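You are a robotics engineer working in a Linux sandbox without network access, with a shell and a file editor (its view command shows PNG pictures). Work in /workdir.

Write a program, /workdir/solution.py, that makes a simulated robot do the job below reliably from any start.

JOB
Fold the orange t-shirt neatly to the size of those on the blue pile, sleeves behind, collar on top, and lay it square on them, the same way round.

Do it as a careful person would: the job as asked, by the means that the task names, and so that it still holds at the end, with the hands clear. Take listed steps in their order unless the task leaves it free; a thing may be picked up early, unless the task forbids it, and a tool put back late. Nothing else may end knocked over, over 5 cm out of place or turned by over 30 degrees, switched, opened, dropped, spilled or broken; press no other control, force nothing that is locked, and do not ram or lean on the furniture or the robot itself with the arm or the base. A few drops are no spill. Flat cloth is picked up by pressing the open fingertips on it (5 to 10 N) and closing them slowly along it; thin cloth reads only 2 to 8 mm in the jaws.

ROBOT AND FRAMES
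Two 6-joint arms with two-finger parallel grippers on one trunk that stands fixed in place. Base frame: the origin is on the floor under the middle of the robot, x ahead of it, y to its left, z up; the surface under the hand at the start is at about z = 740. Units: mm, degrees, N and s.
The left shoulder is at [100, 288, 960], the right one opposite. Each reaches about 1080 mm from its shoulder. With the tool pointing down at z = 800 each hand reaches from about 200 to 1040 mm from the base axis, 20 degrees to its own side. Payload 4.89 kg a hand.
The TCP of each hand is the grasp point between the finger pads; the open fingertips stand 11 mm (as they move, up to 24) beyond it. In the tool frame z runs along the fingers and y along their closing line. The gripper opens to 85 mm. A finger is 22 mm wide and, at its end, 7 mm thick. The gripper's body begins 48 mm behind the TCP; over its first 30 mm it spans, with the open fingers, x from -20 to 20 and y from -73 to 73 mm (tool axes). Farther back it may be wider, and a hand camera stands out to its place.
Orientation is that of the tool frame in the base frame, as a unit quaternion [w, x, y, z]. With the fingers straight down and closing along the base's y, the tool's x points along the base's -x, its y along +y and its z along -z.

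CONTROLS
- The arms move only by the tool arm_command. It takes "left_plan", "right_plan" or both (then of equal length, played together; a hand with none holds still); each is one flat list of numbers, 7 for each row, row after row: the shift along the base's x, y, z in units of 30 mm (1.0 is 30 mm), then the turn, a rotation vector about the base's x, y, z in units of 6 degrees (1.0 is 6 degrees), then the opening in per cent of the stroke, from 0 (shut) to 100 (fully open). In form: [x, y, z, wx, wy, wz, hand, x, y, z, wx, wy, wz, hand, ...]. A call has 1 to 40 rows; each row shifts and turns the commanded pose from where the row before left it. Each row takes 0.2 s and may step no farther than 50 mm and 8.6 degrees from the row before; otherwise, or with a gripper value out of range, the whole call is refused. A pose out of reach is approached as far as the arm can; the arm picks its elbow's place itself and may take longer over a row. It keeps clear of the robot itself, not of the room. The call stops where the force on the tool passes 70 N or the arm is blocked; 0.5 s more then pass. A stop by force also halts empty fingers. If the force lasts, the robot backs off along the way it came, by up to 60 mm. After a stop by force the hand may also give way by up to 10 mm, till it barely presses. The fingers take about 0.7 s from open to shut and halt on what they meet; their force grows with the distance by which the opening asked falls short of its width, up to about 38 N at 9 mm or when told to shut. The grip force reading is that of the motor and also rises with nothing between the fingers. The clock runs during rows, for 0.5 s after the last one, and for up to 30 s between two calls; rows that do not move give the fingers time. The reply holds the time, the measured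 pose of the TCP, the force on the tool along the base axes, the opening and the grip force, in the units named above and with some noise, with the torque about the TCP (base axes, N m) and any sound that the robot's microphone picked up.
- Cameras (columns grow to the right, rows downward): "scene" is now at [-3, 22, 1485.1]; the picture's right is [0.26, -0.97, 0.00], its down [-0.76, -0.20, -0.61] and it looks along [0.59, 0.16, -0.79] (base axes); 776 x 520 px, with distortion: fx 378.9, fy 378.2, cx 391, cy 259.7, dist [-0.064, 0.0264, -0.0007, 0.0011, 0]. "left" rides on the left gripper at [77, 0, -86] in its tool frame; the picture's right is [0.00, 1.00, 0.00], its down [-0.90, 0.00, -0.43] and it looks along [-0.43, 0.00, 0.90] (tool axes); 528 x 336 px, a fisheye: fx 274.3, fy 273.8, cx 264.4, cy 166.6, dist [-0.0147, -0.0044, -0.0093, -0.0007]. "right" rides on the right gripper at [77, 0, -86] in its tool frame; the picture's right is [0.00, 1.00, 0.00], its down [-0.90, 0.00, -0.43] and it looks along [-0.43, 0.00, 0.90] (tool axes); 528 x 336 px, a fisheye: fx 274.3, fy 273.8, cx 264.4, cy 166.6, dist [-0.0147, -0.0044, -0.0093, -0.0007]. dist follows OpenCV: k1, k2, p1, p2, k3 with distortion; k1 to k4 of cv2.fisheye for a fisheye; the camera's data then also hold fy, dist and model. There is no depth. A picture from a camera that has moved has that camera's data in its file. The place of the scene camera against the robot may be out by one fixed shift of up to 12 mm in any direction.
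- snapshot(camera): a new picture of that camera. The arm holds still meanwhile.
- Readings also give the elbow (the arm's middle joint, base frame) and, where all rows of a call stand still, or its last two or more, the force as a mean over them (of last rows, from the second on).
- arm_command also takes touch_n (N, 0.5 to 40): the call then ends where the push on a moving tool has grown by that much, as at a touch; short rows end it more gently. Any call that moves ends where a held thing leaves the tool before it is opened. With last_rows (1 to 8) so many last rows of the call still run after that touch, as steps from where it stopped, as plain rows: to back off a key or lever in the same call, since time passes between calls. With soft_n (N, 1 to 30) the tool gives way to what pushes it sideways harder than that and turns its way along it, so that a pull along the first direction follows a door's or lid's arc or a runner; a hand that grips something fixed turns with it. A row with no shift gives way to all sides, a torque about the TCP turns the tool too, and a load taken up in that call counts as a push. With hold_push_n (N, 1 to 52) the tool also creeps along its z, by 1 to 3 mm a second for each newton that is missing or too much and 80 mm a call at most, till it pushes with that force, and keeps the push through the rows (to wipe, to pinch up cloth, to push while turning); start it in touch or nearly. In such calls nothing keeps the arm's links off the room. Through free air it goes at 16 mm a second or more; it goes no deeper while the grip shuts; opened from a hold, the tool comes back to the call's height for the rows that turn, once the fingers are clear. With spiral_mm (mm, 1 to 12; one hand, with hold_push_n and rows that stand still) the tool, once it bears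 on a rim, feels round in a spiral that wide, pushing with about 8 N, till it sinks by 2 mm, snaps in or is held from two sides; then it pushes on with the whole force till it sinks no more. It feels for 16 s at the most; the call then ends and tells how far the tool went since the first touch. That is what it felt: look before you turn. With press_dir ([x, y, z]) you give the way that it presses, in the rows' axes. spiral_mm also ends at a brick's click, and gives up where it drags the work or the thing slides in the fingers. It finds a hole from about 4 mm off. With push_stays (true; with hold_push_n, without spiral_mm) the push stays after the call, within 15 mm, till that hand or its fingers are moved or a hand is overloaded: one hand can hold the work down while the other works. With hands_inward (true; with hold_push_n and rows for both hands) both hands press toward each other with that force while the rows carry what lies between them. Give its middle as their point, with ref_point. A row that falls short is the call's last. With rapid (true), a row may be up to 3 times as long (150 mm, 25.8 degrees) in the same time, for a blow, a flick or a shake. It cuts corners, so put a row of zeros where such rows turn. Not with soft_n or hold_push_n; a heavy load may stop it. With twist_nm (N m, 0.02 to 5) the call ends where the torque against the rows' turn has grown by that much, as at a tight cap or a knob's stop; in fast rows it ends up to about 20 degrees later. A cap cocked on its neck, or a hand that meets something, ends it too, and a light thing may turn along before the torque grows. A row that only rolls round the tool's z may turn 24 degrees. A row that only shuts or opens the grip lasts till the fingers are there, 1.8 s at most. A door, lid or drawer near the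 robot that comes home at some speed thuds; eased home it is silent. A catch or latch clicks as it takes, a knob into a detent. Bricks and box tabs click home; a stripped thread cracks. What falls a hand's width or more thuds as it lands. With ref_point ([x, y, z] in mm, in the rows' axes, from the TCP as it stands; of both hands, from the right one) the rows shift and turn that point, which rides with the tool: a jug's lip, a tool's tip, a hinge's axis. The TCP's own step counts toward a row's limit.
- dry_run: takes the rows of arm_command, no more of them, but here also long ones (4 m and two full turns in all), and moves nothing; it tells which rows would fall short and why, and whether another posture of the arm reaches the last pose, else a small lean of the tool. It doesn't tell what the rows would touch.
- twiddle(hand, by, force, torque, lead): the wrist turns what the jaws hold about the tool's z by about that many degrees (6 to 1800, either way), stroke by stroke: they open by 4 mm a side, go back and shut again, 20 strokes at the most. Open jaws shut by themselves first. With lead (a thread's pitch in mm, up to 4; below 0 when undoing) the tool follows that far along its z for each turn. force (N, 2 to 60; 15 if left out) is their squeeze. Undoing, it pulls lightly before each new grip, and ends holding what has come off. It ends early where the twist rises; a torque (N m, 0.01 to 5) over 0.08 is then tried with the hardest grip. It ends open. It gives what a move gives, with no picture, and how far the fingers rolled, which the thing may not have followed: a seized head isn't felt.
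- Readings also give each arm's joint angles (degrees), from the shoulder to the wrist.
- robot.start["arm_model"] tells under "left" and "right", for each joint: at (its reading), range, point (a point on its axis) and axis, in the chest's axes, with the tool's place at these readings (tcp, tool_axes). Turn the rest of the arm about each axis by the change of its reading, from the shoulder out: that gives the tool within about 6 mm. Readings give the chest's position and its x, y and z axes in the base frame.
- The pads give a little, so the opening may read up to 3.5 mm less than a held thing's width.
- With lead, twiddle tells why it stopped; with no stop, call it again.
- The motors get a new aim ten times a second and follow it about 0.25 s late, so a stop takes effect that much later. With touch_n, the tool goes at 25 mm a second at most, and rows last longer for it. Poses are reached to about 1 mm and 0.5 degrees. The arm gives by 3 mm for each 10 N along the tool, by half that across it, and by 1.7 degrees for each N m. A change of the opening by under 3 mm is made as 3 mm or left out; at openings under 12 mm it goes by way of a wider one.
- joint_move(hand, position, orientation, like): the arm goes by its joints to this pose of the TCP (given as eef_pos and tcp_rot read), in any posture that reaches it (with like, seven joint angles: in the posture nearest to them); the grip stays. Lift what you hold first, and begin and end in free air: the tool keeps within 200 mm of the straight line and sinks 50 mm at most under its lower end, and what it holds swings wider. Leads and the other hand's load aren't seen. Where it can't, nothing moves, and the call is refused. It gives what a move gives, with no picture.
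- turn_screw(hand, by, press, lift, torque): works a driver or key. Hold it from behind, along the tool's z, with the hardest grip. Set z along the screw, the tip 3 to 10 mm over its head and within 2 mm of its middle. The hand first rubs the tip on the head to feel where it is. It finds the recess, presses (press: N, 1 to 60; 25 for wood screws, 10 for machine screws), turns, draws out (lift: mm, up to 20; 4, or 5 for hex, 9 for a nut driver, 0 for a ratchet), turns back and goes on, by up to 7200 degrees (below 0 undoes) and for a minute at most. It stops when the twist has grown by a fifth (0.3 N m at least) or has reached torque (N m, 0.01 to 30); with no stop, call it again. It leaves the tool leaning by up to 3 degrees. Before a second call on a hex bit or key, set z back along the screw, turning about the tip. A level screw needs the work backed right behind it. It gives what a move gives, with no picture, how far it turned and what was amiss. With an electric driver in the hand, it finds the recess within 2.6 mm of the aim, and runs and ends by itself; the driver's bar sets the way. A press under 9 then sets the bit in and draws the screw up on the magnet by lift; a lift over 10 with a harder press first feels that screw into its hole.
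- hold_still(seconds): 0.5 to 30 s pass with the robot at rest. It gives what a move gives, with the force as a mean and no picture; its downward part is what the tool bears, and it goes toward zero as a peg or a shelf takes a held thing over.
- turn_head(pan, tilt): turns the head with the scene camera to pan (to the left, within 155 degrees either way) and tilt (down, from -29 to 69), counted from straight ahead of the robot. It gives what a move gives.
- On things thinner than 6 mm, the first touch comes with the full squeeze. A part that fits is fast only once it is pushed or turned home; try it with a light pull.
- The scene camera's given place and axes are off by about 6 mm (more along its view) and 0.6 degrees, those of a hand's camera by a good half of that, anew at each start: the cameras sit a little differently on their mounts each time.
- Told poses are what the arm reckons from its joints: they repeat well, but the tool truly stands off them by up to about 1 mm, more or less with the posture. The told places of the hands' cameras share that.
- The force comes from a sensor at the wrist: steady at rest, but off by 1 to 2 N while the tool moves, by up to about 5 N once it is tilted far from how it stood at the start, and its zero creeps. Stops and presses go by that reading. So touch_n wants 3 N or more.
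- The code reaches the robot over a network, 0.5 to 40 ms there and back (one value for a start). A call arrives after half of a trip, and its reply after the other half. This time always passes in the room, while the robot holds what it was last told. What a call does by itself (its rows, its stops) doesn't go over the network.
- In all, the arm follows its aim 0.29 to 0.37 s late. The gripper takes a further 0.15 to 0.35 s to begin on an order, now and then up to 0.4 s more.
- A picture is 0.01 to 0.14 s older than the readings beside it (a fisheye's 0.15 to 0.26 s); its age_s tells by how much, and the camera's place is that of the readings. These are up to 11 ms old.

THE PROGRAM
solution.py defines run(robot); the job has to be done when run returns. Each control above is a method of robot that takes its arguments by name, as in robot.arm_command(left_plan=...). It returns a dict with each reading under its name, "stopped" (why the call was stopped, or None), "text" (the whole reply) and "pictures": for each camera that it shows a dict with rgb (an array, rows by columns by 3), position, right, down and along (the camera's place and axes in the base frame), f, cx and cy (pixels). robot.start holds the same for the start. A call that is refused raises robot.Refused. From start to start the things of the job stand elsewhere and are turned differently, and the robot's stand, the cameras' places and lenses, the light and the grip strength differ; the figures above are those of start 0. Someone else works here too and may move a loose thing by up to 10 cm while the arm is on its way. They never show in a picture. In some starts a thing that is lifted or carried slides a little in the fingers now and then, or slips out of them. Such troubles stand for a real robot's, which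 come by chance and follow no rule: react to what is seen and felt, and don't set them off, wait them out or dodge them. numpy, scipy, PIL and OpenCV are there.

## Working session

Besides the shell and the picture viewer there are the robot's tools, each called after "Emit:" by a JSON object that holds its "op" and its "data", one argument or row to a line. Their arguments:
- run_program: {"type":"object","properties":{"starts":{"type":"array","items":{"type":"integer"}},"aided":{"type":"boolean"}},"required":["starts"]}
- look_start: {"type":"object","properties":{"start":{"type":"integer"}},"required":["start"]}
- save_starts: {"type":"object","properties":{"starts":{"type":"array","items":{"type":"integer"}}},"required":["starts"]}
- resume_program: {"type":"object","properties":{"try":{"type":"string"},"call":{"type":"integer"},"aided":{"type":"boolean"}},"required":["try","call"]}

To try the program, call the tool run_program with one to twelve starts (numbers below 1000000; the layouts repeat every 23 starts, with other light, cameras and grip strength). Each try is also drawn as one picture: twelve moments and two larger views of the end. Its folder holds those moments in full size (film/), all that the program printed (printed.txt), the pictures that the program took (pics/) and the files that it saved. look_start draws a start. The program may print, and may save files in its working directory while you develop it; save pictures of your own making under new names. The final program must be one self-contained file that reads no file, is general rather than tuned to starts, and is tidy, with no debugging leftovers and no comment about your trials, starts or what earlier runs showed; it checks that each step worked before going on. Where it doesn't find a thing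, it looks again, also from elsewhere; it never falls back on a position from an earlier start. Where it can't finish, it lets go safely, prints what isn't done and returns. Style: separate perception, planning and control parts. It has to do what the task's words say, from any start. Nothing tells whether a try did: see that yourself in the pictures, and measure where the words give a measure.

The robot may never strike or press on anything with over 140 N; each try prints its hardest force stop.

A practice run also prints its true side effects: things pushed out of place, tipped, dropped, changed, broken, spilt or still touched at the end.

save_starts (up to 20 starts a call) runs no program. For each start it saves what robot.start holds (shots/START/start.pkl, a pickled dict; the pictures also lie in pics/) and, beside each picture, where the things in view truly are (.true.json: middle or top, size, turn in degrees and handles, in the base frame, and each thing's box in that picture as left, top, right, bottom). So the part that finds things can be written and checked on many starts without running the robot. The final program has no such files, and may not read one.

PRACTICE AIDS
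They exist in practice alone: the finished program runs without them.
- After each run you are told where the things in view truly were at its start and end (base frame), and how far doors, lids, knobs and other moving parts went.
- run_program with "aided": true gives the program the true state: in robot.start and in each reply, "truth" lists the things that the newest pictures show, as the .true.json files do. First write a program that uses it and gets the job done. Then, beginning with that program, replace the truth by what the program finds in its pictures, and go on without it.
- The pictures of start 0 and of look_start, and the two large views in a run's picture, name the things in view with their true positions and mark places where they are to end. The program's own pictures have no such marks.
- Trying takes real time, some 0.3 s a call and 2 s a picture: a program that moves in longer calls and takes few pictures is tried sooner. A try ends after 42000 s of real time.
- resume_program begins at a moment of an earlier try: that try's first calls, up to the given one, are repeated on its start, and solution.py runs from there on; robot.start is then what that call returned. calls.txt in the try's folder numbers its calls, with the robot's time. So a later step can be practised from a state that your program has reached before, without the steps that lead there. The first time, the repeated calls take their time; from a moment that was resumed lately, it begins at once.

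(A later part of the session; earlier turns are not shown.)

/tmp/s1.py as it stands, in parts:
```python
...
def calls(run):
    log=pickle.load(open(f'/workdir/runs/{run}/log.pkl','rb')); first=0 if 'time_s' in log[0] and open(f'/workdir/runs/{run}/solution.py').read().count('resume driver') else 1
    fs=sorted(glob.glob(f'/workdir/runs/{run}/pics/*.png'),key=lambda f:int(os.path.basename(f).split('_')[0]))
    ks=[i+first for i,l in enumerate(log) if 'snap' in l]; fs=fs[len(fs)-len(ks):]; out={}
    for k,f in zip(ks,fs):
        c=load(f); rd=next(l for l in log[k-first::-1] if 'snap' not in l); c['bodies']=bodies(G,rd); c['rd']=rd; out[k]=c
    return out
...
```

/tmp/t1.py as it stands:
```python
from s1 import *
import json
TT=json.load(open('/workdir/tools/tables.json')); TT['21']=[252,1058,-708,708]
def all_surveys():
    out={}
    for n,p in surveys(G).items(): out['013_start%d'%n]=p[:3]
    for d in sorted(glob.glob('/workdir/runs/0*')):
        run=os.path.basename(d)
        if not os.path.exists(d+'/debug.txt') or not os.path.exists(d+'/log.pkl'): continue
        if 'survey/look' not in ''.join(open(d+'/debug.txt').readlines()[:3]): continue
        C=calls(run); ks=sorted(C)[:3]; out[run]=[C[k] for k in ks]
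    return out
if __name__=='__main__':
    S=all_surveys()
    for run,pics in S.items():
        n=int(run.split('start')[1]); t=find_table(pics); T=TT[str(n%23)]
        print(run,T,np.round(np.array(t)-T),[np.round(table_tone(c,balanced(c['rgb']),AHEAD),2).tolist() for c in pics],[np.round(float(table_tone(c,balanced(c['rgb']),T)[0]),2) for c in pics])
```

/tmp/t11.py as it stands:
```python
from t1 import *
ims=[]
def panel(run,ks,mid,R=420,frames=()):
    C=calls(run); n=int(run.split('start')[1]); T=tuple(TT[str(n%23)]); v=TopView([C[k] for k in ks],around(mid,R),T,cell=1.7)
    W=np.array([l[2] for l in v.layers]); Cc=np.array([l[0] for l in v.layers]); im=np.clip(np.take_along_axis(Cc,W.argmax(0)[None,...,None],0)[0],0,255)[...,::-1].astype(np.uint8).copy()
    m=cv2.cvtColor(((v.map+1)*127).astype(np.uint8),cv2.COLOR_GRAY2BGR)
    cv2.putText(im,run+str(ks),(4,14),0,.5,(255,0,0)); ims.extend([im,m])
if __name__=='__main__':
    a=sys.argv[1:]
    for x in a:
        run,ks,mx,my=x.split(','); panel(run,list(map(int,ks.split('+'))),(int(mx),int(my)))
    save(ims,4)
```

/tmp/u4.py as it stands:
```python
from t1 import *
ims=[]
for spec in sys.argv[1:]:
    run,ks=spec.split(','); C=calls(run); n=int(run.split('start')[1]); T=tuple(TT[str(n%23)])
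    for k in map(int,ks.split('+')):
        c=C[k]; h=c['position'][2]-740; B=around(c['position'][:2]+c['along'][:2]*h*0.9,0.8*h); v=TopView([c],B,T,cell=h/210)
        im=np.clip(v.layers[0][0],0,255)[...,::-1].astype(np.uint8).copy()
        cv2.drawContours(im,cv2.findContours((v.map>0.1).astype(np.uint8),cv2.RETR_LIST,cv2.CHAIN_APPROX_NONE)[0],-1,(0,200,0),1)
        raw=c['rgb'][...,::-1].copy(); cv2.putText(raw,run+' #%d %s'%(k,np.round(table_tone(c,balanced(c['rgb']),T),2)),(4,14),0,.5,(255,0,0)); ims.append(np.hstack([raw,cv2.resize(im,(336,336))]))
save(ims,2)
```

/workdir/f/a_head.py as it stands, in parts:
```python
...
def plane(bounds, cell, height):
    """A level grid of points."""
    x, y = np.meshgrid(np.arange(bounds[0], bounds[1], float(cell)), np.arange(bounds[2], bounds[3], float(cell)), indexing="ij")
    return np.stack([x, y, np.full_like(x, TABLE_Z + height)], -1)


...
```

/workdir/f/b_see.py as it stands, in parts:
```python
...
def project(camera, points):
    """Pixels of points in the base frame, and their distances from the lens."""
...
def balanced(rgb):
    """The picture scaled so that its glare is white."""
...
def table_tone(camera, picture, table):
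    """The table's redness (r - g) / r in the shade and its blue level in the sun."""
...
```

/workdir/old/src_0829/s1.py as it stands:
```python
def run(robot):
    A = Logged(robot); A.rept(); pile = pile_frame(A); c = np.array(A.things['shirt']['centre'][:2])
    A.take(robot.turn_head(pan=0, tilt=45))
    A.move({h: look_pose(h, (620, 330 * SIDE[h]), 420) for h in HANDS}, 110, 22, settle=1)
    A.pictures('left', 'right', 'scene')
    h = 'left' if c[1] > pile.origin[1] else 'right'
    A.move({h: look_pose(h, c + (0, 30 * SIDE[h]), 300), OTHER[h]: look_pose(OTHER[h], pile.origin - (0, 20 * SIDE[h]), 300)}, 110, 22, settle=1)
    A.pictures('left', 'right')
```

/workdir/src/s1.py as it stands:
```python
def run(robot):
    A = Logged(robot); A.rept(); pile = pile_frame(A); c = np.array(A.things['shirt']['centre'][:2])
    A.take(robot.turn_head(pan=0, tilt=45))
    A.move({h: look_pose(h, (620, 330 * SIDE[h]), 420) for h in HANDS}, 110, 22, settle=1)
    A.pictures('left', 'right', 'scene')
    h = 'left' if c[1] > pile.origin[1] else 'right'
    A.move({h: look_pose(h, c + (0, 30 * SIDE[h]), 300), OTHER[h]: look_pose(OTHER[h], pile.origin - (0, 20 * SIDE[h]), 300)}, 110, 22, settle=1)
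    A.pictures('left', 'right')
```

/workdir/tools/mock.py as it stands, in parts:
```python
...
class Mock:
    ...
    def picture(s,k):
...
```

```bash
cd /tmp; python3 u4.py 031_start123,9+11+19+21 031_start133,9+11 031_start128,31+33
```

```text
(no output)
```

View /workdir/view/a.png

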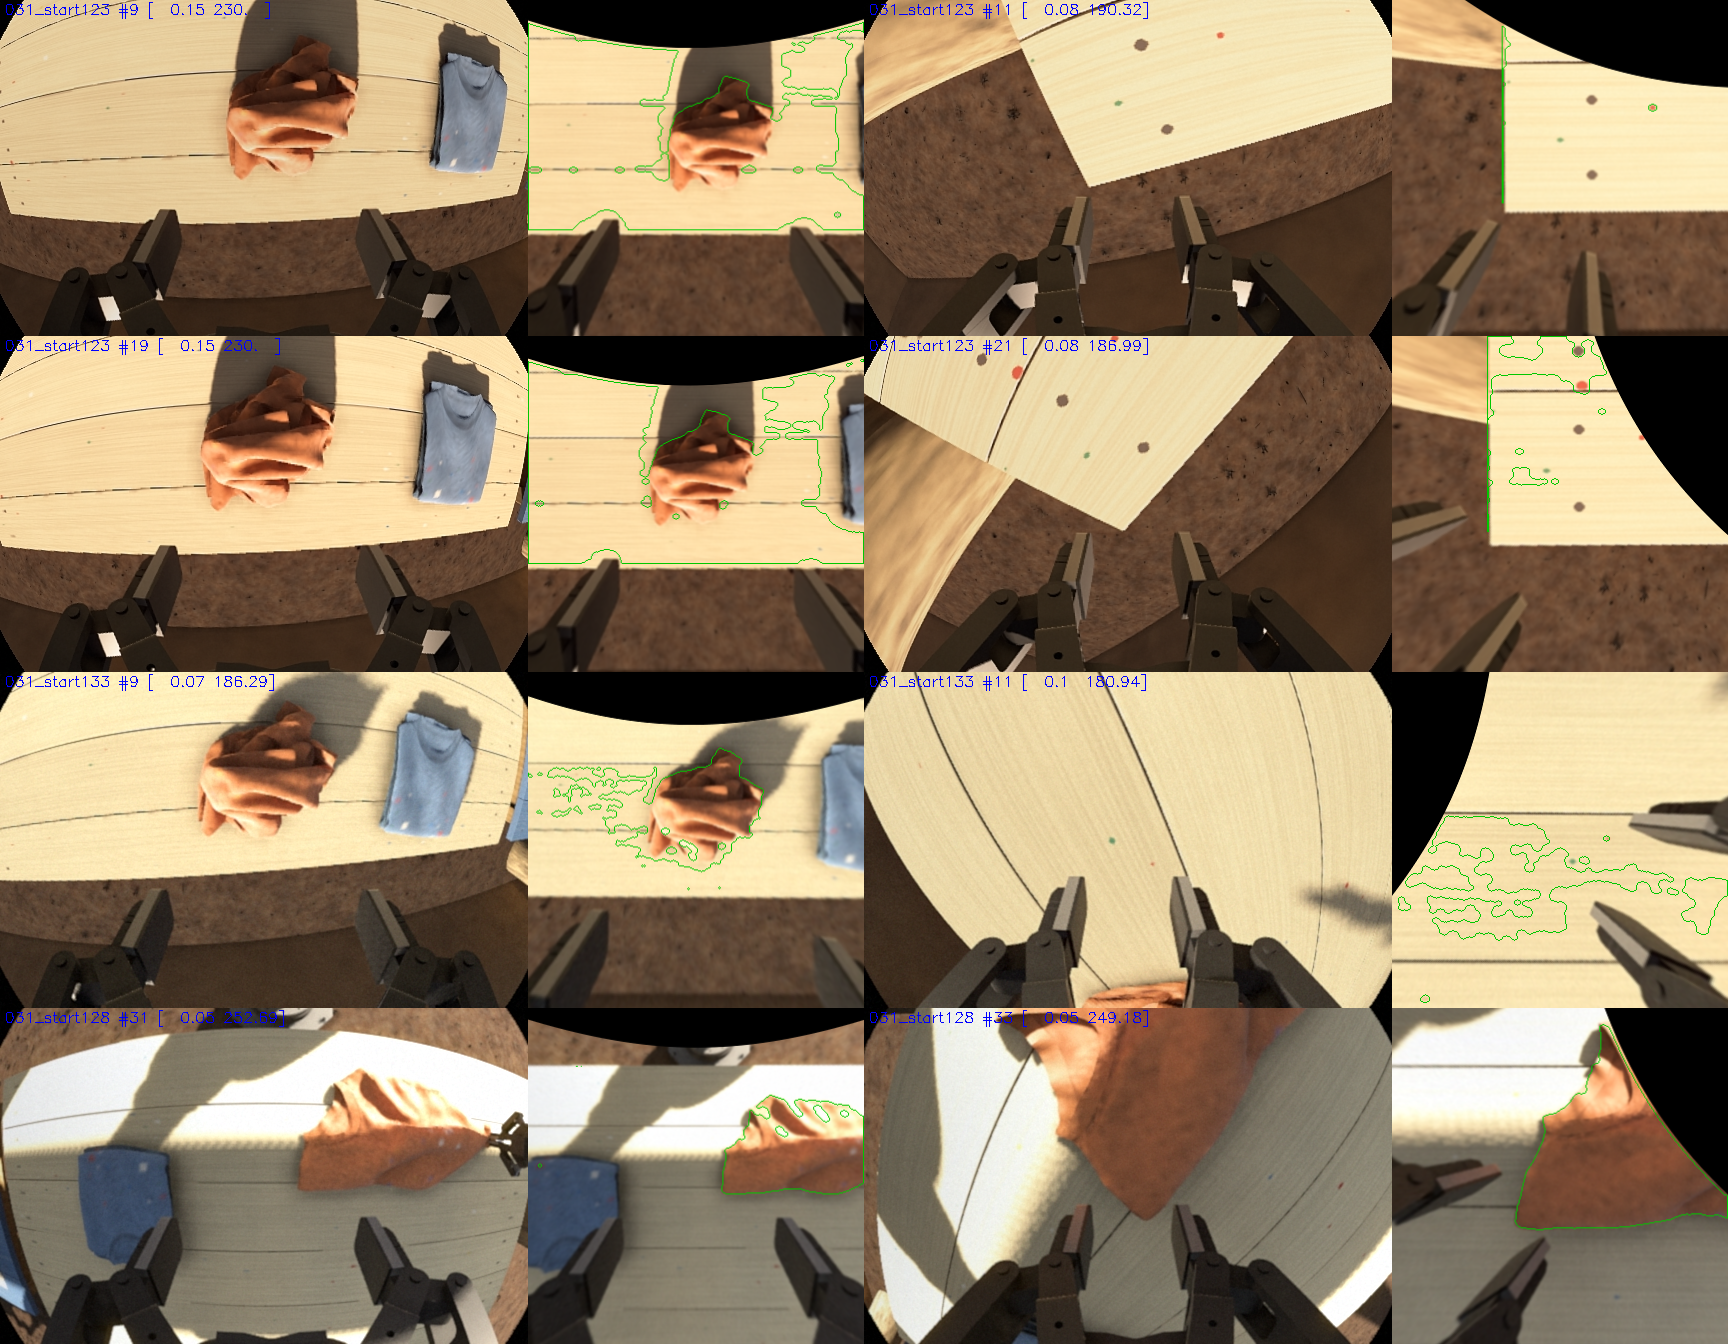

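```bash
cd /tmp; cat > u5.py <<'E'
from t1 import *
rows=[]
def ontable(camera,picture,table):
    corners = project(camera, plane(np.add(table, (20, -20, 20, -20)), 10, 0))[0].reshape(-1, 2).astype(np.int32)
    corners, mask = corners[corners[:, 0] > -1000], np.zeros(picture.shape[:2], np.uint8)
    if len(corners): cv2.fillConvexPoly(mask, cv2.convexHull(corners), 1)
    return picture[mask>0][::5]
if __name__=='__main__':
  for d in sorted(glob.glob('/workdir/runs/02[1-9]*')+glob.glob('/workdir/runs/03*')):
    run=os.path.basename(d); n=int(run.split('start')[1]); T=tuple(TT[str(n%23)])
    if not os.path.exists(d+'/log.pkl'): continue
    C=calls(run); S=[]
    for k,c in C.items():
        p=balanced(c['rgb']); r,g,b=ontable(c,p,T).T
        s=(r>235)&(g>r-38)
        if s.sum()>1000: S.append((k,np.percentile((r-g)[s],50),np.percentile((r-g)[s],90),np.percentile(b[s],55),np.median(r[s]),*table_tone(c,p,T)))
    S=np.array(S)
    if len(S): 
        w=S[np.argsort(-S[:,1])[:2]]
        print(run,len(S),'of',len(C),'median',np.median(S,0)[1:].round(2),'worst',w.round(2).tolist())
E
python3 u5.py
```

```text
021_start27 39 of 39 median [  0.13   4.7  246.7  254.56   0.11 246.79] worst [[29.0, 3.15, 5.51, 241.85, 253.26, 0.13, 241.96], [18.0, 2.67, 7.71, 245.13, 254.77, 0.1, 245.53]]
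021_start30 18 of 18 median [  0.12   1.88 252.95 253.57   0.05 252.97] worst [[3.0, 2.68, 3.41, 251.98, 253.67, 0.03, 252.0], [16.0, 1.45, 7.17, 249.58, 253.53, 0.05, 249.6]]
022_start26 11 of 11 median [  0.91  17.76 244.   253.34   0.07 245.09] worst [[7.0, 5.67, 21.43, 221.86, 253.95, 0.08, 227.71], [4.0, 2.01, 17.68, 232.47, 252.01, 0.07, 233.68]]
022_start34 29 of 29 median [  0.04   2.69 243.67 254.89   0.04 243.9 ] worst [[57.0, 4.23, 16.01, 244.2, 253.78, 0.09, 244.93], [5.0, 2.87, 6.41, 209.91, 253.24, 0.04, 209.97]]
023_start26 45 of 45 median [  0.98  18.56 240.5  253.61   0.07 243.04] worst [[18.0, 7.48, 27.17, 207.27, 254.76, 0.09, 248.14], [31.0, 6.21, 19.85, 214.47, 253.51, 0.08, 217.87]]
023_start30 30 of 30 median [  0.37   5.29 250.83 253.84   0.05 251.03] worst [[52.0, 4.16, 5.66, 250.43, 253.84, 0.04, 250.7], [55.0, 4.0, 25.19, 247.73, 253.84, 0.05, 250.06]]
024_start47 23 of 23 median [  1.24   7.96 239.79 254.56   0.13 240.23] worst [[18.0, 6.0, 9.62, 231.3, 255.16, 0.13, 231.98], [35.0, 5.81, 15.46, 236.42, 255.14, 0.12, 236.85]]
024_start50 89 of 89 median [  0.09   2.26 254.19 254.58   0.05 254.2 ] worst [[172.0, 1.31, 3.02, 252.62, 253.72, 0.05, 252.62], [182.0, 1.29, 4.21, 252.05, 253.21, 0.05, 252.13]]
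026_start65 49 of 49 median [  0.17   6.9  252.81 253.87   0.09 253.02] worst [[97.0, 5.53, 25.65, 222.26, 254.26, 0.09, 242.03], [93.0, 0.96, 9.35, 250.62, 252.55, 0.09, 250.7]]
026_start70 41 of 41 median [  0.15  10.75 243.5  254.83   0.03 243.79] worst [[11.0, 12.18, 15.33, 188.21, 249.15, 0.02, 188.72], [81.0, 11.87, 13.77, 189.57, 249.94, 0.04, 189.62]]
027_start43 30 of 30 median [  0.4    3.84 252.48 254.03   0.09 252.49] worst [[101.0, 1.98, 5.58, 252.13, 254.55, 0.11, 252.17], [73.0, 1.96, 9.11, 251.88, 254.58, 0.13, 252.04]]
027_start59 29 of 31 median [  0.21   4.65 252.94 253.65   0.07 253.16] worst [[51.0, 14.11, 25.18, 200.63, 254.84, 0.07, 206.4], [59.0, 13.61, 25.56, 202.39, 254.52, 0.06, 216.69]]
028_start33 29 of 29 median [  0.11  10.2  249.37 254.49   0.05 249.43] worst [[5.0, 7.8, 17.97, 218.73, 257.32, 0.06, 218.97], [59.0, 1.63, 23.75, 231.63, 253.15, 0.04, 241.88]]
028_start44 30 of 30 median [  0.58  13.39 250.04 254.68   0.11 250.17] worst [[49.0, 10.93, 33.9, 239.33, 254.85, 0.17, 244.38], [38.0, 8.83, 30.69, 245.12, 254.74, 0.15, 245.97]]
028_start46 29 of 29 median [  0.03   8.51 248.12 254.79   0.04 248.31] worst [[41.0, 5.55, 9.21, 248.01, 254.25, 0.06, 248.31], [7.0, 3.33, 5.12, 248.12, 253.91, 0.05, 248.2]]
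028_start49 32 of 32 median [  1.25   6.13 242.38 252.79   0.08 242.44] worst [[31.0, 4.45, 8.75, 240.38, 251.44, 0.09, 240.43], [72.0, 4.38, 11.84, 238.08, 250.03, 0.09, 238.14]]
029_start37 55 of 55 median [  0.3    6.29 240.66 254.06   0.07 241.37] worst [[71.0, 9.4, 22.51, 192.86, 253.0, 0.08, 194.24], [119.0, 9.0, 19.32, 194.3, 251.96, 0.08, 195.59]]
029_start38 51 of 53 median [  0.04   4.29 253.76 253.73   0.08 253.79] worst [[89.0, 2.72, 6.0, 252.57, 254.83, 0.09, 252.59], [24.0, 2.05, 5.99, 252.32, 254.35, 0.08, 252.35]]
029_start39 29 of 29 median [  0.08   2.77 240.22 254.7    0.11 240.48] worst [[5.0, 6.1, 11.65, 208.81, 253.98, 0.11, 208.95], [73.0, 5.0, 8.36, 243.92, 253.99, 0.11, 244.11]]
029_start41 81 of 82 median [  0.05   1.69 254.41 254.51   0.06 254.42] worst [[175.0, 0.95, 3.65, 252.58, 253.82, 0.05, 252.58], [122.0, 0.94, 3.88, 252.58, 253.94, 0.05, 252.58]]
029_start45 25 of 30 median [  0.29   3.65 253.78 254.41   0.05 253.78] worst [[16.0, 5.29, 6.48, 249.33, 254.9, 0.05, 249.33], [39.0, 4.89, 6.11, 250.66, 255.0, 0.05, 250.66]]
029_start48 33 of 33 median [  3.12   8.18 241.01 253.62   0.05 241.04] worst [[28.0, 10.97, 15.01, 195.93, 253.85, 0.04, 196.06], [21.0, 10.92, 14.99, 196.0, 253.88, 0.04, 196.14]]
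029_start52 29 of 29 median [  1.35   8.48 236.06 253.29   0.03 237.05] worst [[11.0, 9.13, 11.66, 194.42, 246.69, 0.03, 194.51], [35.0, 4.79, 8.54, 221.83, 251.61, 0.03, 221.91]]
029_start53 64 of 64 median [  1.76   6.53 241.22 252.08   0.11 241.61] worst [[204.0, 3.76, 11.21, 240.09, 252.99, 0.1, 240.49], [123.0, 3.74, 9.55, 215.99, 258.83, 0.1, 216.03]]
030_start28 27 of 29 median [  0.05   3.04 254.41 254.65   0.05 254.44] worst [[58.0, 4.72, 27.14, 248.74, 254.69, 0.07, 249.0], [55.0, 3.54, 15.69, 251.24, 254.64, 0.05, 251.63]]
030_start31 29 of 30 median [  2.9    9.42 242.45 253.12   0.06 242.68] worst [[42.0, 14.8, 20.36, 193.91, 252.67, 0.07, 195.12], [102.0, 13.89, 18.83, 193.35, 250.82, 0.08, 193.73]]
030_start32 44 of 46 median [  0.06   3.11 253.58 253.75   0.04 253.61] worst [[131.0, 0.53, 16.33, 250.57, 253.2, 0.05, 252.06], [112.0, 0.41, 16.26, 247.08, 254.42, 0.05, 248.14]]
030_start35 29 of 29 median [  0.18   4.69 244.11 253.22   0.1  244.52] worst [[71.0, 1.63, 10.29, 244.11, 253.45, 0.08, 244.52], [5.0, 1.26, 7.61, 219.89, 253.56, 0.09, 220.17]]
030_start40 27 of 30 median [  0.19   4.55 252.52 254.47   0.09 252.57] worst [[72.0, 3.64, 13.45, 246.45, 254.94, 0.13, 246.8], [54.0, 3.23, 10.46, 251.52, 254.98, 0.11, 251.65]]
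030_start41 42 of 43 median [  0.06   1.82 254.41 254.52   0.06 254.41] worst [[50.0, 1.38, 11.37, 251.59, 254.12, 0.06, 251.76], [84.0, 1.05, 4.18, 252.65, 254.25, 0.05, 252.65]]
030_start42 21 of 21 median [  0.21   4.81 252.66 253.72   0.04 252.71] worst [[26.0, 4.79, 7.49, 247.79, 253.72, 0.04, 247.89], [11.0, 4.03, 6.81, 250.8, 254.54, 0.05, 250.81]]
030_start48 30 of 30 median [  3.18   9.45 241.07 253.06   0.05 241.15] worst [[5.0, 11.21, 15.07, 195.69, 253.83, 0.04, 195.78], [104.0, 10.24, 14.33, 196.88, 252.74, 0.05, 196.94]]
030_start52 29 of 29 median [  1.55   8.53 240.57 253.89   0.04 241.62] worst [[11.0, 8.93, 11.26, 195.05, 247.06, 0.02, 195.09], [74.0, 4.85, 10.9, 240.13, 250.41, 0.07, 240.41]]
030_start57 38 of 39 median [  0.96  13.99 241.57 254.88   0.07 241.9 ] worst [[79.0, 19.91, 21.42, 187.35, 249.1, 0.08, 189.33], [87.0, 18.41, 19.9, 191.98, 250.66, 0.07, 192.4]]
030_start70 29 of 29 median [  0.19   8.98 241.63 254.79   0.03 242.05] worst [[11.0, 12.25, 15.37, 188.01, 249.09, 0.02, 188.52], [48.0, 10.92, 15.06, 188.9, 247.94, 0.03, 189.03]]
030_start73 24 of 25 median [  0.05   2.82 254.52 254.63   0.05 254.54] worst [[30.0, 3.35, 10.37, 252.17, 254.14, 0.07, 252.44], [68.0, 2.64, 13.9, 246.27, 254.71, 0.08, 252.31]]
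031_start118 38 of 38 median [  0.91   6.96 241.32 254.72   0.05 241.79] worst [[9.0, 10.09, 15.65, 240.47, 254.67, 0.09, 241.59], [126.0, 8.8, 14.71, 236.08, 254.89, 0.08, 236.14]]
031_start122 29 of 29 median [  4.45  10.1  236.61 253.4    0.1  236.89] worst [[40.0, 16.24, 19.72, 195.11, 252.75, 0.11, 195.76], [49.0, 15.8, 19.87, 195.15, 251.82, 0.08, 195.63]]
031_start123 53 of 53 median [ 16.06  22.11 191.57 254.53   0.14 196.16] worst [[9.0, 30.02, 32.59, 169.14, 252.04, 0.15, 230.0], [29.0, 30.01, 32.58, 169.22, 252.0, 0.15, 230.0]]
031_start125 73 of 73 median [ 13.04  17.86 193.16 254.72   0.12 193.44] worst [[239.0, 22.17, 30.65, 182.29, 255.34, 0.14, 189.75], [201.0, 20.2, 28.9, 180.22, 254.89, 0.15, 185.71]]
031_start128 46 of 46 median [  0.05   3.6  253.32 254.7    0.06 253.47] worst [[92.0, 3.25, 21.61, 215.93, 256.82, 0.06, 219.11], [78.0, 1.76, 19.69, 249.15, 254.28, 0.06, 251.04]]
031_start129 28 of 29 median [  0.16   3.28 253.58 253.74   0.05 253.58] worst [[9.0, 1.84, 3.92, 251.44, 253.13, 0.05, 251.44], [73.0, 1.46, 3.71, 252.16, 253.21, 0.06, 252.23]]
031_start130 30 of 30 median [  0.35   5.37 242.73 254.18   0.11 243.33] worst [[50.0, 2.66, 15.1, 215.82, 243.62, 0.11, 216.85], [51.0, 1.6, 8.56, 233.5, 253.65, 0.1, 234.0]]
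031_start133 45 of 45 median [  7.27  17.44 238.85 254.59   0.08 238.95] worst [[31.0, 20.84, 23.69, 175.47, 246.55, 0.1, 178.86], [21.0, 20.75, 23.5, 179.95, 251.94, 0.1, 184.1]]
031_start135 30 of 30 median [  0.06   6.21 244.39 254.72   0.05 245.16] worst [[5.0, 3.09, 9.24, 217.48, 255.07, 0.07, 217.48], [11.0, 1.56, 17.99, 235.13, 254.76, 0.07, 235.16]]
031_start136 69 of 71 median [  0.24   5.04 252.32 254.03   0.04 252.38] worst [[40.0, 5.97, 13.14, 248.88, 255.5, 0.04, 249.01], [85.0, 5.25, 7.69, 247.93, 254.1, 0.06, 247.96]]
031_start42 30 of 30 median [  0.4    5.63 252.42 253.55   0.04 252.52] worst [[37.0, 4.8, 5.43, 248.42, 253.01, 0.04, 248.44], [41.0, 4.45, 24.85, 249.41, 253.54, 0.05, 251.41]]
031_start73 30 of 30 median [  0.04   2.36 254.53 254.63   0.05 254.55] worst [[56.0, 1.11, 15.54, 253.43, 254.6, 0.05, 253.66], [86.0, 0.86, 5.91, 253.75, 253.87, 0.05, 253.79]]
```

```bash
cd /workdir; sed -n '/^#30 /,/^#34 /p' runs/031_start128/debug.txt | cut -c1-200; echo; grep -v "^#.*\(survey\|pinch\|release\)" runs/031_start125/debug.txt | cut -c1-190 | head -150
```

```text
#30 take_opposite_corner/lay_rope t43.1 W1081  | [570,404,760] y-90 l1 F[0.3,-1.0,0.5] w2.2 | [605,-67,1066] y-0 l13 F[-0.2,-0.9,0.0] w85.1
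      truth [[529,129,742],[583,409,742],[558,228,741],[641,73,745]] neck [547.0, 34.0, 742.0] top 801.0
#32 take_opposite_corner/pinch t45.0 W1142  | [570,404,761] y-90 l1 F[0.3,-0.7,1.4] w2.2 | [639,7,823] y-56 l0 F[0.2,-0.2,0.5] w40.0
>>> Setback: the cloth's tip is not where it was.
#34 recover/release t47.1 W1211  | [570,404,761] y-90 l1 F[0.3,-0.5,1.4] w2.2 | [629,-1,933] y-56 l1 F[0.2,0.5,-0.1] w24.1

      truth [[835,-201,742],[777,-142,745],[787,-86,741],[802,-266,741]] neck [668.0, -129.0, 749.0] top 828.0
      find_table (188,1e+03,-858,552)
      find_pile [738.0,140.0]
#6 measure_pile/look t4.9 W19  | [764,145,1038] y-0 l11 F[-0.2,0.0,-0.1] w85.1 | [655,-330,1156] y0 l13 F[0.6,0.0,-0.6] w85.1
      seam_depth 0.0621
      seam_depth -0.00891
      measure_pile F(742,141,27.6)
#8 take_corner t6.8 W25  | [520,449,1061] y0 l0 F[0.4,0.1,0.0] w85.1 | [789,-190,1040] y0 l10 F[0.3,-0.1,-0.7] w85.1
      aim [819.6,-276.0] [6.9,-6.1]
#14 take_opposite_corner/lay_rope t14.9 W219  | [520,450,1061] y-0 l0 F[0.0,-0.3,0.1] w85.1 | [569,-95,1338] y-90 l6 F[0.0,0.0,-0.3] w2.5
#15 take_opposite_corner/lay_rope t22.2 W471  | [591,-137,1068] y0 l11 F[0.6,-0.3,-0.4] w85.1 | [571,-624,760] y-90 l0 F[0.1,0.4,0.0] w2.5
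      truth [[534,-307,761],[678,-233,741],[553,-159,745],[585,-585,741]] neck [523.0, -333.0, 761.0] top 793.0
      truth [[534,-308,761],[678,-233,741],[553,-160,745],[586,-585,741]] neck [523.0, -333.0, 761.0] top 793.0
      aim [555.7,-182.0] [-1.2,2.0]
#21 lay/hang t31.1 W820  | [404,-77,1107] y-90 l0 F[0.2,-0.2,-0.8] w5.3 | [405,-512,1110] y-90 l0 F[0.1,0.2,-1.2] w2.5
#22 hang/tauten t32.1 W860  | [405,-65,1110] y-90 l0 F[-0.1,-0.5,-0.6] w5.3 | [405,-523,1110] y-90 l0 F[0.1,0.5,0.1] w2.5
#23 hang/tauten t33.0 W900  | [405,-53,1110] y-90 l0 F[0.6,-1.3,-0.5] w5.3 | [405,-536,1110] y-90 l0 F[0.0,0.9,-0.3] w2.5
#24 take_sleeves/lay t36.5 W1028  | [774,-52,754] y-90 l0 F[-0.7,-0.2,-0.1] w5.3 | [774,-536,754] y-90 l0 F[-0.5,0.8,-0.3] w2.5
#26 take_sleeves/look t40.6 W1150  | [562,-160,1148] y-0 l11 F[0.5,0.0,-0.6] w85.1 | [774,-536,754] y-90 l0 F[-0.3,0.4,-0.3] w2.5
      truth [[491,-514,743],[447,-187,747],[779,-40,753],[706,-548,748]] neck [662.0, -269.0, 746.0] top 779.0
      find_skirt (F(923,-292,187.6),0.539)
      find_sleeves None
      find_trailing_corner [439.5,-223.5]
>>> Setback: the shirt did not open out.
      truth [[491,-514,743],[447,-187,747],[779,-40,753],[703,-548,748]] neck [662.0, -269.0, 746.0] top 772.0
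      find_pile [736.9,138.7]
#34 take_corner t47.8 W1213  | [520,449,1060] y0 l0 F[0.4,0.0,0.7] w85.1 | [578,-275,1036] y0 l13 F[-0.2,-0.2,0.2] w84.8
      aim [458.1,-202.5] [11.7,3.3]
#40 take_opposite_corner/lay_rope t58.1 W1448  | [520,450,1060] y-0 l0 F[0.1,0.0,0.0] w85.1 | [569,-94,1336] y90 l6 F[-0.2,-0.3,-0.4] w3.9
#41 take_opposite_corner/lay_rope t64.5 W1638  | [591,-137,1069] y-0 l11 F[0.5,-0.4,-0.4] w85.1 | [570,-625,760] y90 l0 F[0.4,0.9,0.1] w3.9
      truth [[533,-336,759],[579,-646,756],[554,-340,741],[592,-93,749]] neck [596.0, -262.0, 741.0] top 791.0
      aim [578.8,-111.7] [15.1,-0.5]
#47 lay/hang t74.5 W1987  | [404,-49,1106] y-90 l0 F[0.2,-0.4,-0.4] w3.9 | [405,-539,1109] y90 l0 F[0.3,0.5,-0.4] w3.9
#48 hang/tauten t75.4 W2013  | [405,-37,1110] y-90 l0 F[0.1,-0.9,-0.2] w3.9 | [405,-552,1110] y90 l0 F[-0.5,0.8,0.1] w3.9
#49 hang/tauten t76.5 W2043  | [405,-25,1110] y-90 l0 F[0.4,-1.4,-0.3] w3.9 | [405,-564,1110] y90 l0 F[0.0,1.1,-0.6] w3.9
#50 take_sleeves/lay t80.1 W2150  | [774,-24,755] y-90 l0 F[-0.1,-1.0,0.1] w3.9 | [775,-564,755] y90 l0 F[-0.2,0.8,-0.4] w3.9
#52 take_sleeves/look t84.1 W2313  | [562,-161,1147] y-0 l11 F[0.6,0.3,-0.4] w85.1 | [774,-564,755] y90 l0 F[-0.4,0.8,0.4] w3.9
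      truth [[562,-336,742],[782,-586,749],[446,-427,741],[787,-20,747]] neck [543.0, -162.0, 742.0] top 768.0
      find_skirt (F(933,-376,166.7),0.428)
      find_sleeves {l:([773.9,-24.0],[0.0,1.0]),r:([444.6,-437.4],[-0.8,-0.6])}
      truth [[562,-336,742],[785,-584,745],[446,-427,741],[787,-20,747]] neck [543.0, -162.0, 742.0] top 767.0
      aim [773.9,-41.0] [4.6,4.1]
      aim [457.6,-426.4] [9.0,-0.0]
#60 lay/hang t96.1 W2631  | [834,-81,1147] y-90 l30 F[0.0,0.3,0.7] w3.9 | [834,-506,1147] y90 l6 F[0.1,0.0,-0.4] w3.9
#61 hang/tauten t97.0 W2654  | [835,-69,1149] y-90 l30 F[0.2,-0.1,0.8] w3.9 | [836,-519,1150] y90 l6 F[-0.5,0.8,0.0] w3.9
#62 hang/tauten t98.2 W2683  | [836,-57,1150] y-90 l27 F[-0.1,-0.3,0.9] w3.9 | [835,-531,1150] y90 l6 F[-0.3,1.4,-0.9] w3.9
#63 take_hem/lay t102.2 W2789  | [425,-58,754] y-90 l0 F[0.9,-0.1,0.1] w3.9 | [425,-532,755] y90 l0 F[0.1,0.1,-0.1] w3.9
#65 take_hem/look t106.5 W2836  | [624,-102,1127] y-0 l10 F[0.6,-0.4,-0.4] w85.1 | [681,-429,1116] y-0 l13 F[0.4,0.2,0.0] w84.8
      truth [[792,-128,742],[794,-473,742],[416,-547,744],[423,-30,749]] neck [527.0, -286.0, 742.0] top 768.0
      find_skirt (F(329,-312,359.5),0.533)
      aim [784.4,-152.1] [2.0,-0.0]
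      aim [781.4,-481.0] [1.1,7.0]
      folding_place F(705,-294,185.0)
#73 fold_in_half/hang t115.2 W2991  | [861,-127,1247] y5 l53 F[-0.4,0.7,1.9] w3.9 | [886,-433,1247] y5 l27 F[-0.5,0.1,-0.5] w2.0
#74 hang/tauten t117.2 W3032  | [860,-122,1250] y5 l51 F[0.1,0.3,1.6] w3.9 | [888,-436,1250] y5 l27 F[-0.7,1.2,-0.4] w2.0
#75 fold_in_half t123.8 W3183  | [492,-155,895] y67 l12 F[0.3,-1.1,-0.5] w3.9 | [520,-469,895] y-57 l12 F[-0.4,1.1,-0.1] w2.0
      truth [[482,-148,886],[525,-478,892],[634,-550,745],[597,-26,742]] neck [702.0, -280.0, 742.0] top 906.0
      find_collar (F(732,-285,182.0),0.746)
#78 fold_in_half t127.7 W3290  | [686,-131,754] y6 l0 F[0.3,-1.0,0.6] w3.9 | [720,-444,754] y6 l0 F[-0.4,0.8,0.0] w2.0
      seam_depth 0.0165
>>> Setback: the shirt lies face up.
      truth [[689,-117,742],[728,-445,742],[635,-550,743],[597,-23,741]] neck [704.0, -280.0, 742.0] top 771.0
      find_pile [734.5,139.8]
#85 take_corner t134.9 W3348  | [520,449,1060] y-0 l0 F[0.4,-0.2,-0.2] w85.1 | [625,-165,1036] y0 l13 F[1.1,-0.3,-0.6] w84.8
      aim [583.8,-42.5] [1.8,6.5]
#91 take_opposite_corner/lay_rope t144.7 W3553  | [520,451,1060] y-0 l0 F[0.1,-0.4,0.0] w85.1 | [570,-95,1337] y-90 l6 F[0.1,-0.3,-1.3] w3.6
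#92 take_opposite_corner/lay_rope t151.1 W3795  | [591,-138,1069] y0 l11 F[0.1,0.0,-0.5] w85.1 | [570,-624,760] y-90 l0 F[0.0,0.3,-0.1] w3.6
      truth [[493,-254,774],[618,-157,747],[589,-113,750],[569,-634,762]] neck [510.0, -360.0, 742.0] top 784.0
      truth [[493,-254,774],[618,-157,747],[589,-113,750],[569,-634,762]] neck [510.0, -359.0, 742.0] top 784.0
      aim [580.1,-136.0] [4.8,3.0]
#98 lay/hang t160.2 W4111  | [405,-54,1107] y-90 l0 F[0.5,-0.2,-0.7] w3.9 | [405,-535,1109] y-90 l0 F[0.5,0.3,-0.8] w3.6
#99 hang/tauten t161.1 W4139  | [405,-41,1110] y-90 l0 F[0.6,-0.4,-0.1] w3.9 | [404,-547,1110] y-90 l0 F[0.7,0.7,-0.7] w3.6
#100 hang/tauten t162.1 W4167  | [406,-30,1110] y-90 l0 F[0.0,-2.7,-0.7] w3.9 | [405,-559,1110] y-90 l0 F[0.3,2.2,-0.3] w3.6
#101 take_sleeves/lay t165.6 W4289  | [774,-31,754] y-90 l0 F[-0.2,-1.8,-0.3] w3.9 | [775,-556,755] y-90 l0 F[-0.1,1.5,0.0] w3.6
#103 take_sleeves/look t169.7 W4395  | [563,-160,1147] y-0 l11 F[0.6,0.1,-1.0] w85.1 | [774,-557,755] y-90 l0 F[-0.4,0.2,0.0] w3.6
      truth [[433,-477,742],[435,-125,749],[787,-29,753],[773,-567,756]] neck [712.0, -295.0, 746.0] top 768.0
      find_skirt (F(897,-320,179.6),0.531)
      find_sleeves None
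      find_trailing_corner [425.5,-471.5]
>>> Setback: the shirt did not open out.
      truth [[433,-477,742],[435,-125,749],[787,-29,753],[771,-567,752]] neck [712.0, -295.0, 746.0] top 768.0
      find_pile [737.2,139.2]
#111 take_corner t176.8 W4448  | [520,450,1060] y0 l0 F[0.0,-0.3,-0.1] w85.1 | [563,-385,1037] y0 l13 F[1.2,0.3,-0.3] w85.1
      aim [448.4,-461.4] [5.4,-10.3]
#117 take_opposite_corner/lay_rope t185.5 W4566  | [520,450,1061] y-0 l0 F[0.2,-0.1,0.0] w85.1 | [569,-94,1336] y90 l6 F[-0.3,-0.6,-0.6] w2.8
#118 take_opposite_corner/lay_rope t192.8 W4696  | [591,-137,1069] y0 l11 F[0.8,-0.2,-0.7] w85.1 | [570,-625,760] y90 l0 F[0.3,0.4,0.1] w2.8
      truth [[571,-644,756],[541,-297,742],[454,-200,741],[530,-362,741]] neck [673.0, -172.0, 749.0] top 780.0
      aim [589.4,-126.4] [2.5,0.8]
#124 lay/hang t200.9 W4851  | [405,-49,1106] y-90 l0 F[0.4,-0.3,-0.8] w4.5 | [405,-539,1109] y90 l0 F[0.1,0.5,-0.7] w2.8
#125 hang/tauten t201.8 W4865  | [405,-37,1111] y-90 l0 F[0.3,-1.1,-0.3] w4.5 | [405,-551,1111] y90 l0 F[0.4,1.1,-0.9] w2.8
#126 take_sleeves/lay t205.4 W4923  | [774,-37,754] y-90 l0 F[0.0,-0.3,-0.4] w4.5 | [774,-551,754] y90 l0 F[0.1,0.5,-0.5] w2.8
#128 take_sleeves/look t209.7 W4992  | [563,-160,1147] y-0 l11 F[0.6,0.0,-1.2] w85.1 | [774,-551,755] y90 l0 F[0.2,0.4,-0.5] w2.8
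      truth [[775,-571,751],[493,-364,752],[636,-20,741],[532,-293,741]] neck [706.0, -66.0, 742.0] top 768.0
      find_skirt (F(980,-439,155.1),0.479)
      find_sleeves None
      find_trailing_corner [491.5,-371.5]
>>> Setback: the shirt did not open out.
      truth [[777,-567,742],[492,-364,752],[636,-20,741],[532,-293,741]] neck [706.0, -66.0, 742.0] top 768.0
      find_pile [736.8,141.2]
#136 take_corner t217.3 W5033  | [520,450,1060] y0 l0 F[0.4,0.1,0.0] w85.1 | [622,-325,1037] y-0 l13 F[0.3,0.1,-0.2] w85.1
      aim [514.8,-363.2] [1.8,-1.1]
#142 take_opposite_corner/lay_rope t226.1 W5133  | [520,450,1060] y-0 l0 F[0.1,-0.4,-0.2] w85.1 | [569,-94,1336] y90 l6 F[-0.2,0.2,-1.0] w2.5
#143 take_opposite_corner/lay_rope t232.5 W5303  | [592,-138,1068] y0 l11 F[0.0,0.0,-0.3] w85.1 | [570,-625,760] y90 l0 F[-0.2,0.7,0.3] w2.5
      truth [[545,-446,742],[577,-645,770],[553,-318,741],[598,-188,741]] neck [544.0, -215.0, 745.0] top 786.0
      truth [[545,-446,742],[577,-646,770],[553,-318,741],[598,-188,741]] neck [544.0, -215.0, 745.0] top 786.0
      aim [552.2,-174.1] [0.4,0.7]
#149 lay/hang t244.4 W5703  | [404,-72,1105] y-90 l0 F[0.1,-0.6,-1.0] w7.3 | [406,-514,1110] y90 l0 F[0.3,0.1,-0.5] w2.5
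#150 hang/tauten t245.3 W5721  | [404,-62,1110] y-90 l0 F[0.1,-1.0,-0.8] w7.3 | [405,-527,1110] y90 l0 F[0.1,0.7,-0.8] w2.5
#151 hang/tauten t246.3 W5738  | [406,-49,1111] y-90 l0 F[-0.1,-2.0,-0.8] w7.3 | [405,-540,1110] y90 l0 F[0.2,1.9,-0.1] w2.5
#152 take_sleeves/lay t249.8 W5800  | [774,-49,755] y-90 l0 F[-1.0,-1.7,2.4] w7.3 | [774,-539,754] y90 l0 F[-0.1,1.6,0.0] w2.5
#154 take_sleeves/look t253.9 W5859  | [563,-160,1147] y-0 l11 F[0.2,0.1,-0.8] w85.1 | [774,-539,754] y90 l0 F[-0.1,0.4,0.0] w2.5
      truth [[578,-314,741],[781,-560,764],[472,-342,744],[745,-81,754]] neck [585.0, -104.0, 742.0] top 773.0
      find_skirt (F(939,-405,162.7),0.317)
      find_sleeves {l:([774.3,-49.2],[0.0,1.0]),r:([461.8,-362.4],[-0.8,-0.6])}
      truth [[578,-314,741],[782,-562,748],[472,-342,744],[745,-81,754]] neck [585.0, -104.0, 742.0] top 773.0
      aim [774.3,-66.2] [-26.0,4.8]
      aim [475.9,-352.9] [18.4,4.6]
#162 lay/hang t265.6 W6020  | [834,-82,1145] y-90 l29 F[0.2,-2.5,0.7] w5.9 | [834,-506,1149] y90 l6 F[-0.1,3.4,-0.5] w3.9
#163 hang/tauten t266.7 W6043 stopped in row 1 (left hand): the held thing left the tool; the commanded pose is now the measured one | [835,-69,1149] y-90 l30 F[-0.2,0.3,1.4] w0.0 | [835,-52
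>>> Setback: the cloth slipped out of the left hand.
#165 take_opposite_corner/lay_rope t271.9 W6119  | [520,449,1060] y-0 l0 F[0.4,-0.1,0.0] w24.1 | [570,-94,1340] y90 l6 F[-0.2,0.1,-0.7] w3.9
#166 take_opposite_corner/lay_rope t278.4 W6275  | [590,-137,1070] y0 l11 F[0.5,0.2,-0.6] w85.1 | [570,-624,760] y90 l0 F[0.0,0.6,-0.2] w3.9
      truth [[603,-197,742],[600,-362,741],[566,-642,756],[583,-111,757]] neck [492.0, -372.0, 743.0] top 779.0
      truth [[603,-197,742],[600,-362,741],[566,-642,756],[583,-111,757]] neck [491.0, -372.0, 743.0] top 779.0
      aim [592.5,-129.7] [-2.4,0.9]
#172 lay/hang t286.4 W6439  | [404,-51,1107] y-90 l0 F[0.3,-0.3,-0.6] w3.6 | [405,-537,1110] y90 l0 F[0.3,0.6,-0.3] w3.9
#173 hang/tauten t287.4 W6448  | [405,-40,1110] y-90 l0 F[-0.1,-1.0,-0.4] w3.6 | [405,-549,1110] y90 l0 F[0.1,1.2,-0.1] w3.9
#174 hang/tauten t288.3 W6457  | [405,-27,1111] y-90 l1 F[0.3,-2.8,-0.6] w3.6 | [406,-562,1110] y90 l0 F[0.2,3.2,0.1] w3.9
#175 take_sleeves/lay t291.9 W6517  | [774,-31,754] y-90 l0 F[-0.4,-1.9,0.0] w3.6 | [774,-557,754] y90 l0 F[-0.1,2.2,-0.6] w3.9
#177 take_sleeves/look t295.9 W6599  | [563,-161,1147] y-0 l11 F[0.6,0.0,-0.6] w84.8 | [774,-557,754] y90 l0 F[-0.2,0.1,0.0] w3.9
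      truth [[451,-116,742],[442,-468,744],[770,-575,750],[772,-40,760]] neck [691.0, -305.0, 746.0] top 770.0
      find_skirt (F(907,-313,178.3),0.662)
      find_sleeves {l:([774.2,-31.0],[0.0,1.0]),r:([774.3,-556.7],[-0.0,-1.0])}
      aim [774.2,-48.0] [0.5,-11.7]
#183 lay/hang t304.8 W6800  | [835,-81,1146] y-90 l30 F[-0.6,0.8,0.8] w4.5 | [836,-507,1151] y90 l6 F[0.0,0.7,-0.4] w3.9
#184 hang/tauten t306.6 W6842  | [835,-70,1150] y-90 l30 F[-0.2,0.3,1.0] w4.5 | [835,-519,1150] y90 l6 F[-0.3,0.3,-0.2] w3.9
#185 hang/tauten t307.7 W6864  | [835,-57,1149] y-90 l27 F[-0.4,0.0,1.0] w4.5 | [835,-531,1150] y90 l6 F[-0.3,0.7,-0.2] w3.9
#186 hang/tauten t308.7 W6884  | [836,-44,1150] y-90 l27 F[-0.7,-0.2,0.9] w4.5 | [836,-544,1150] y90 l6 F[-0.1,1.0,0.0] w3.9
#187 hang/tauten t309.6 W6903  | [834,-32,1150] y-90 l27 F[-0.4,-2.1,1.3] w4.5 | [835,-557,1149] y90 l6 F[-0.4,2.2,-0.6] w3.9
#188 take_hem/lay t313.6 W6989  | [425,-35,755] y-90 l1 F[0.8,-1.4,0.3] w4.5 | [425,-554,755] y90 l0 F[0.4,1.8,-0.1] w3.9
#190 take_hem/look t318.6 W7027  | [623,-101,1126] y0 l9 F[0.2,-0.1,-0.3] w85.1 | [681,-430,1116] y0 l13 F[0.1,0.0,0.0] w85.1
      truth [[737,-96,742],[762,-445,750],[418,-568,746],[391,-39,741]] neck [475.0, -299.0, 742.0] top 764.0
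      find_skirt (F(297,-352,370.0),0.305)
>>> Setback: the shirt's hem does not lie flat.
      find_pile [736.2,140.4]
#198 take_corner t323.7 W7041  | [521,450,1060] y-0 l0 F[0.2,-0.5,0.0] w85.1 | [526,-423,1036] y-0 l13 F[0.6,-0.1,-0.5] w85.1
>>> Setback: the cloth's tip is not where it was.
      find_pile [736.7,138.5]
#208 take_corner t333.9 W7062  | [520,450,1060] y0 l0 F[0.2,-0.1,0.5] w85.1 | [594,-291,1037] y-0 l13 F[0.0,-0.2,-0.1] w84.8
      aim [420.2,-538.5] [7.0,-11.4]
```

```bash
cd /tmp; python3 t11.py 031_start125,27,600,-290 031_start125,104,600,-290 031_start125,191+192,600,-290 031_start125,238+239,600,-290 031_start125,66+67,600,-290 031_start125,129,600,-290
```

```text
(no output)
```

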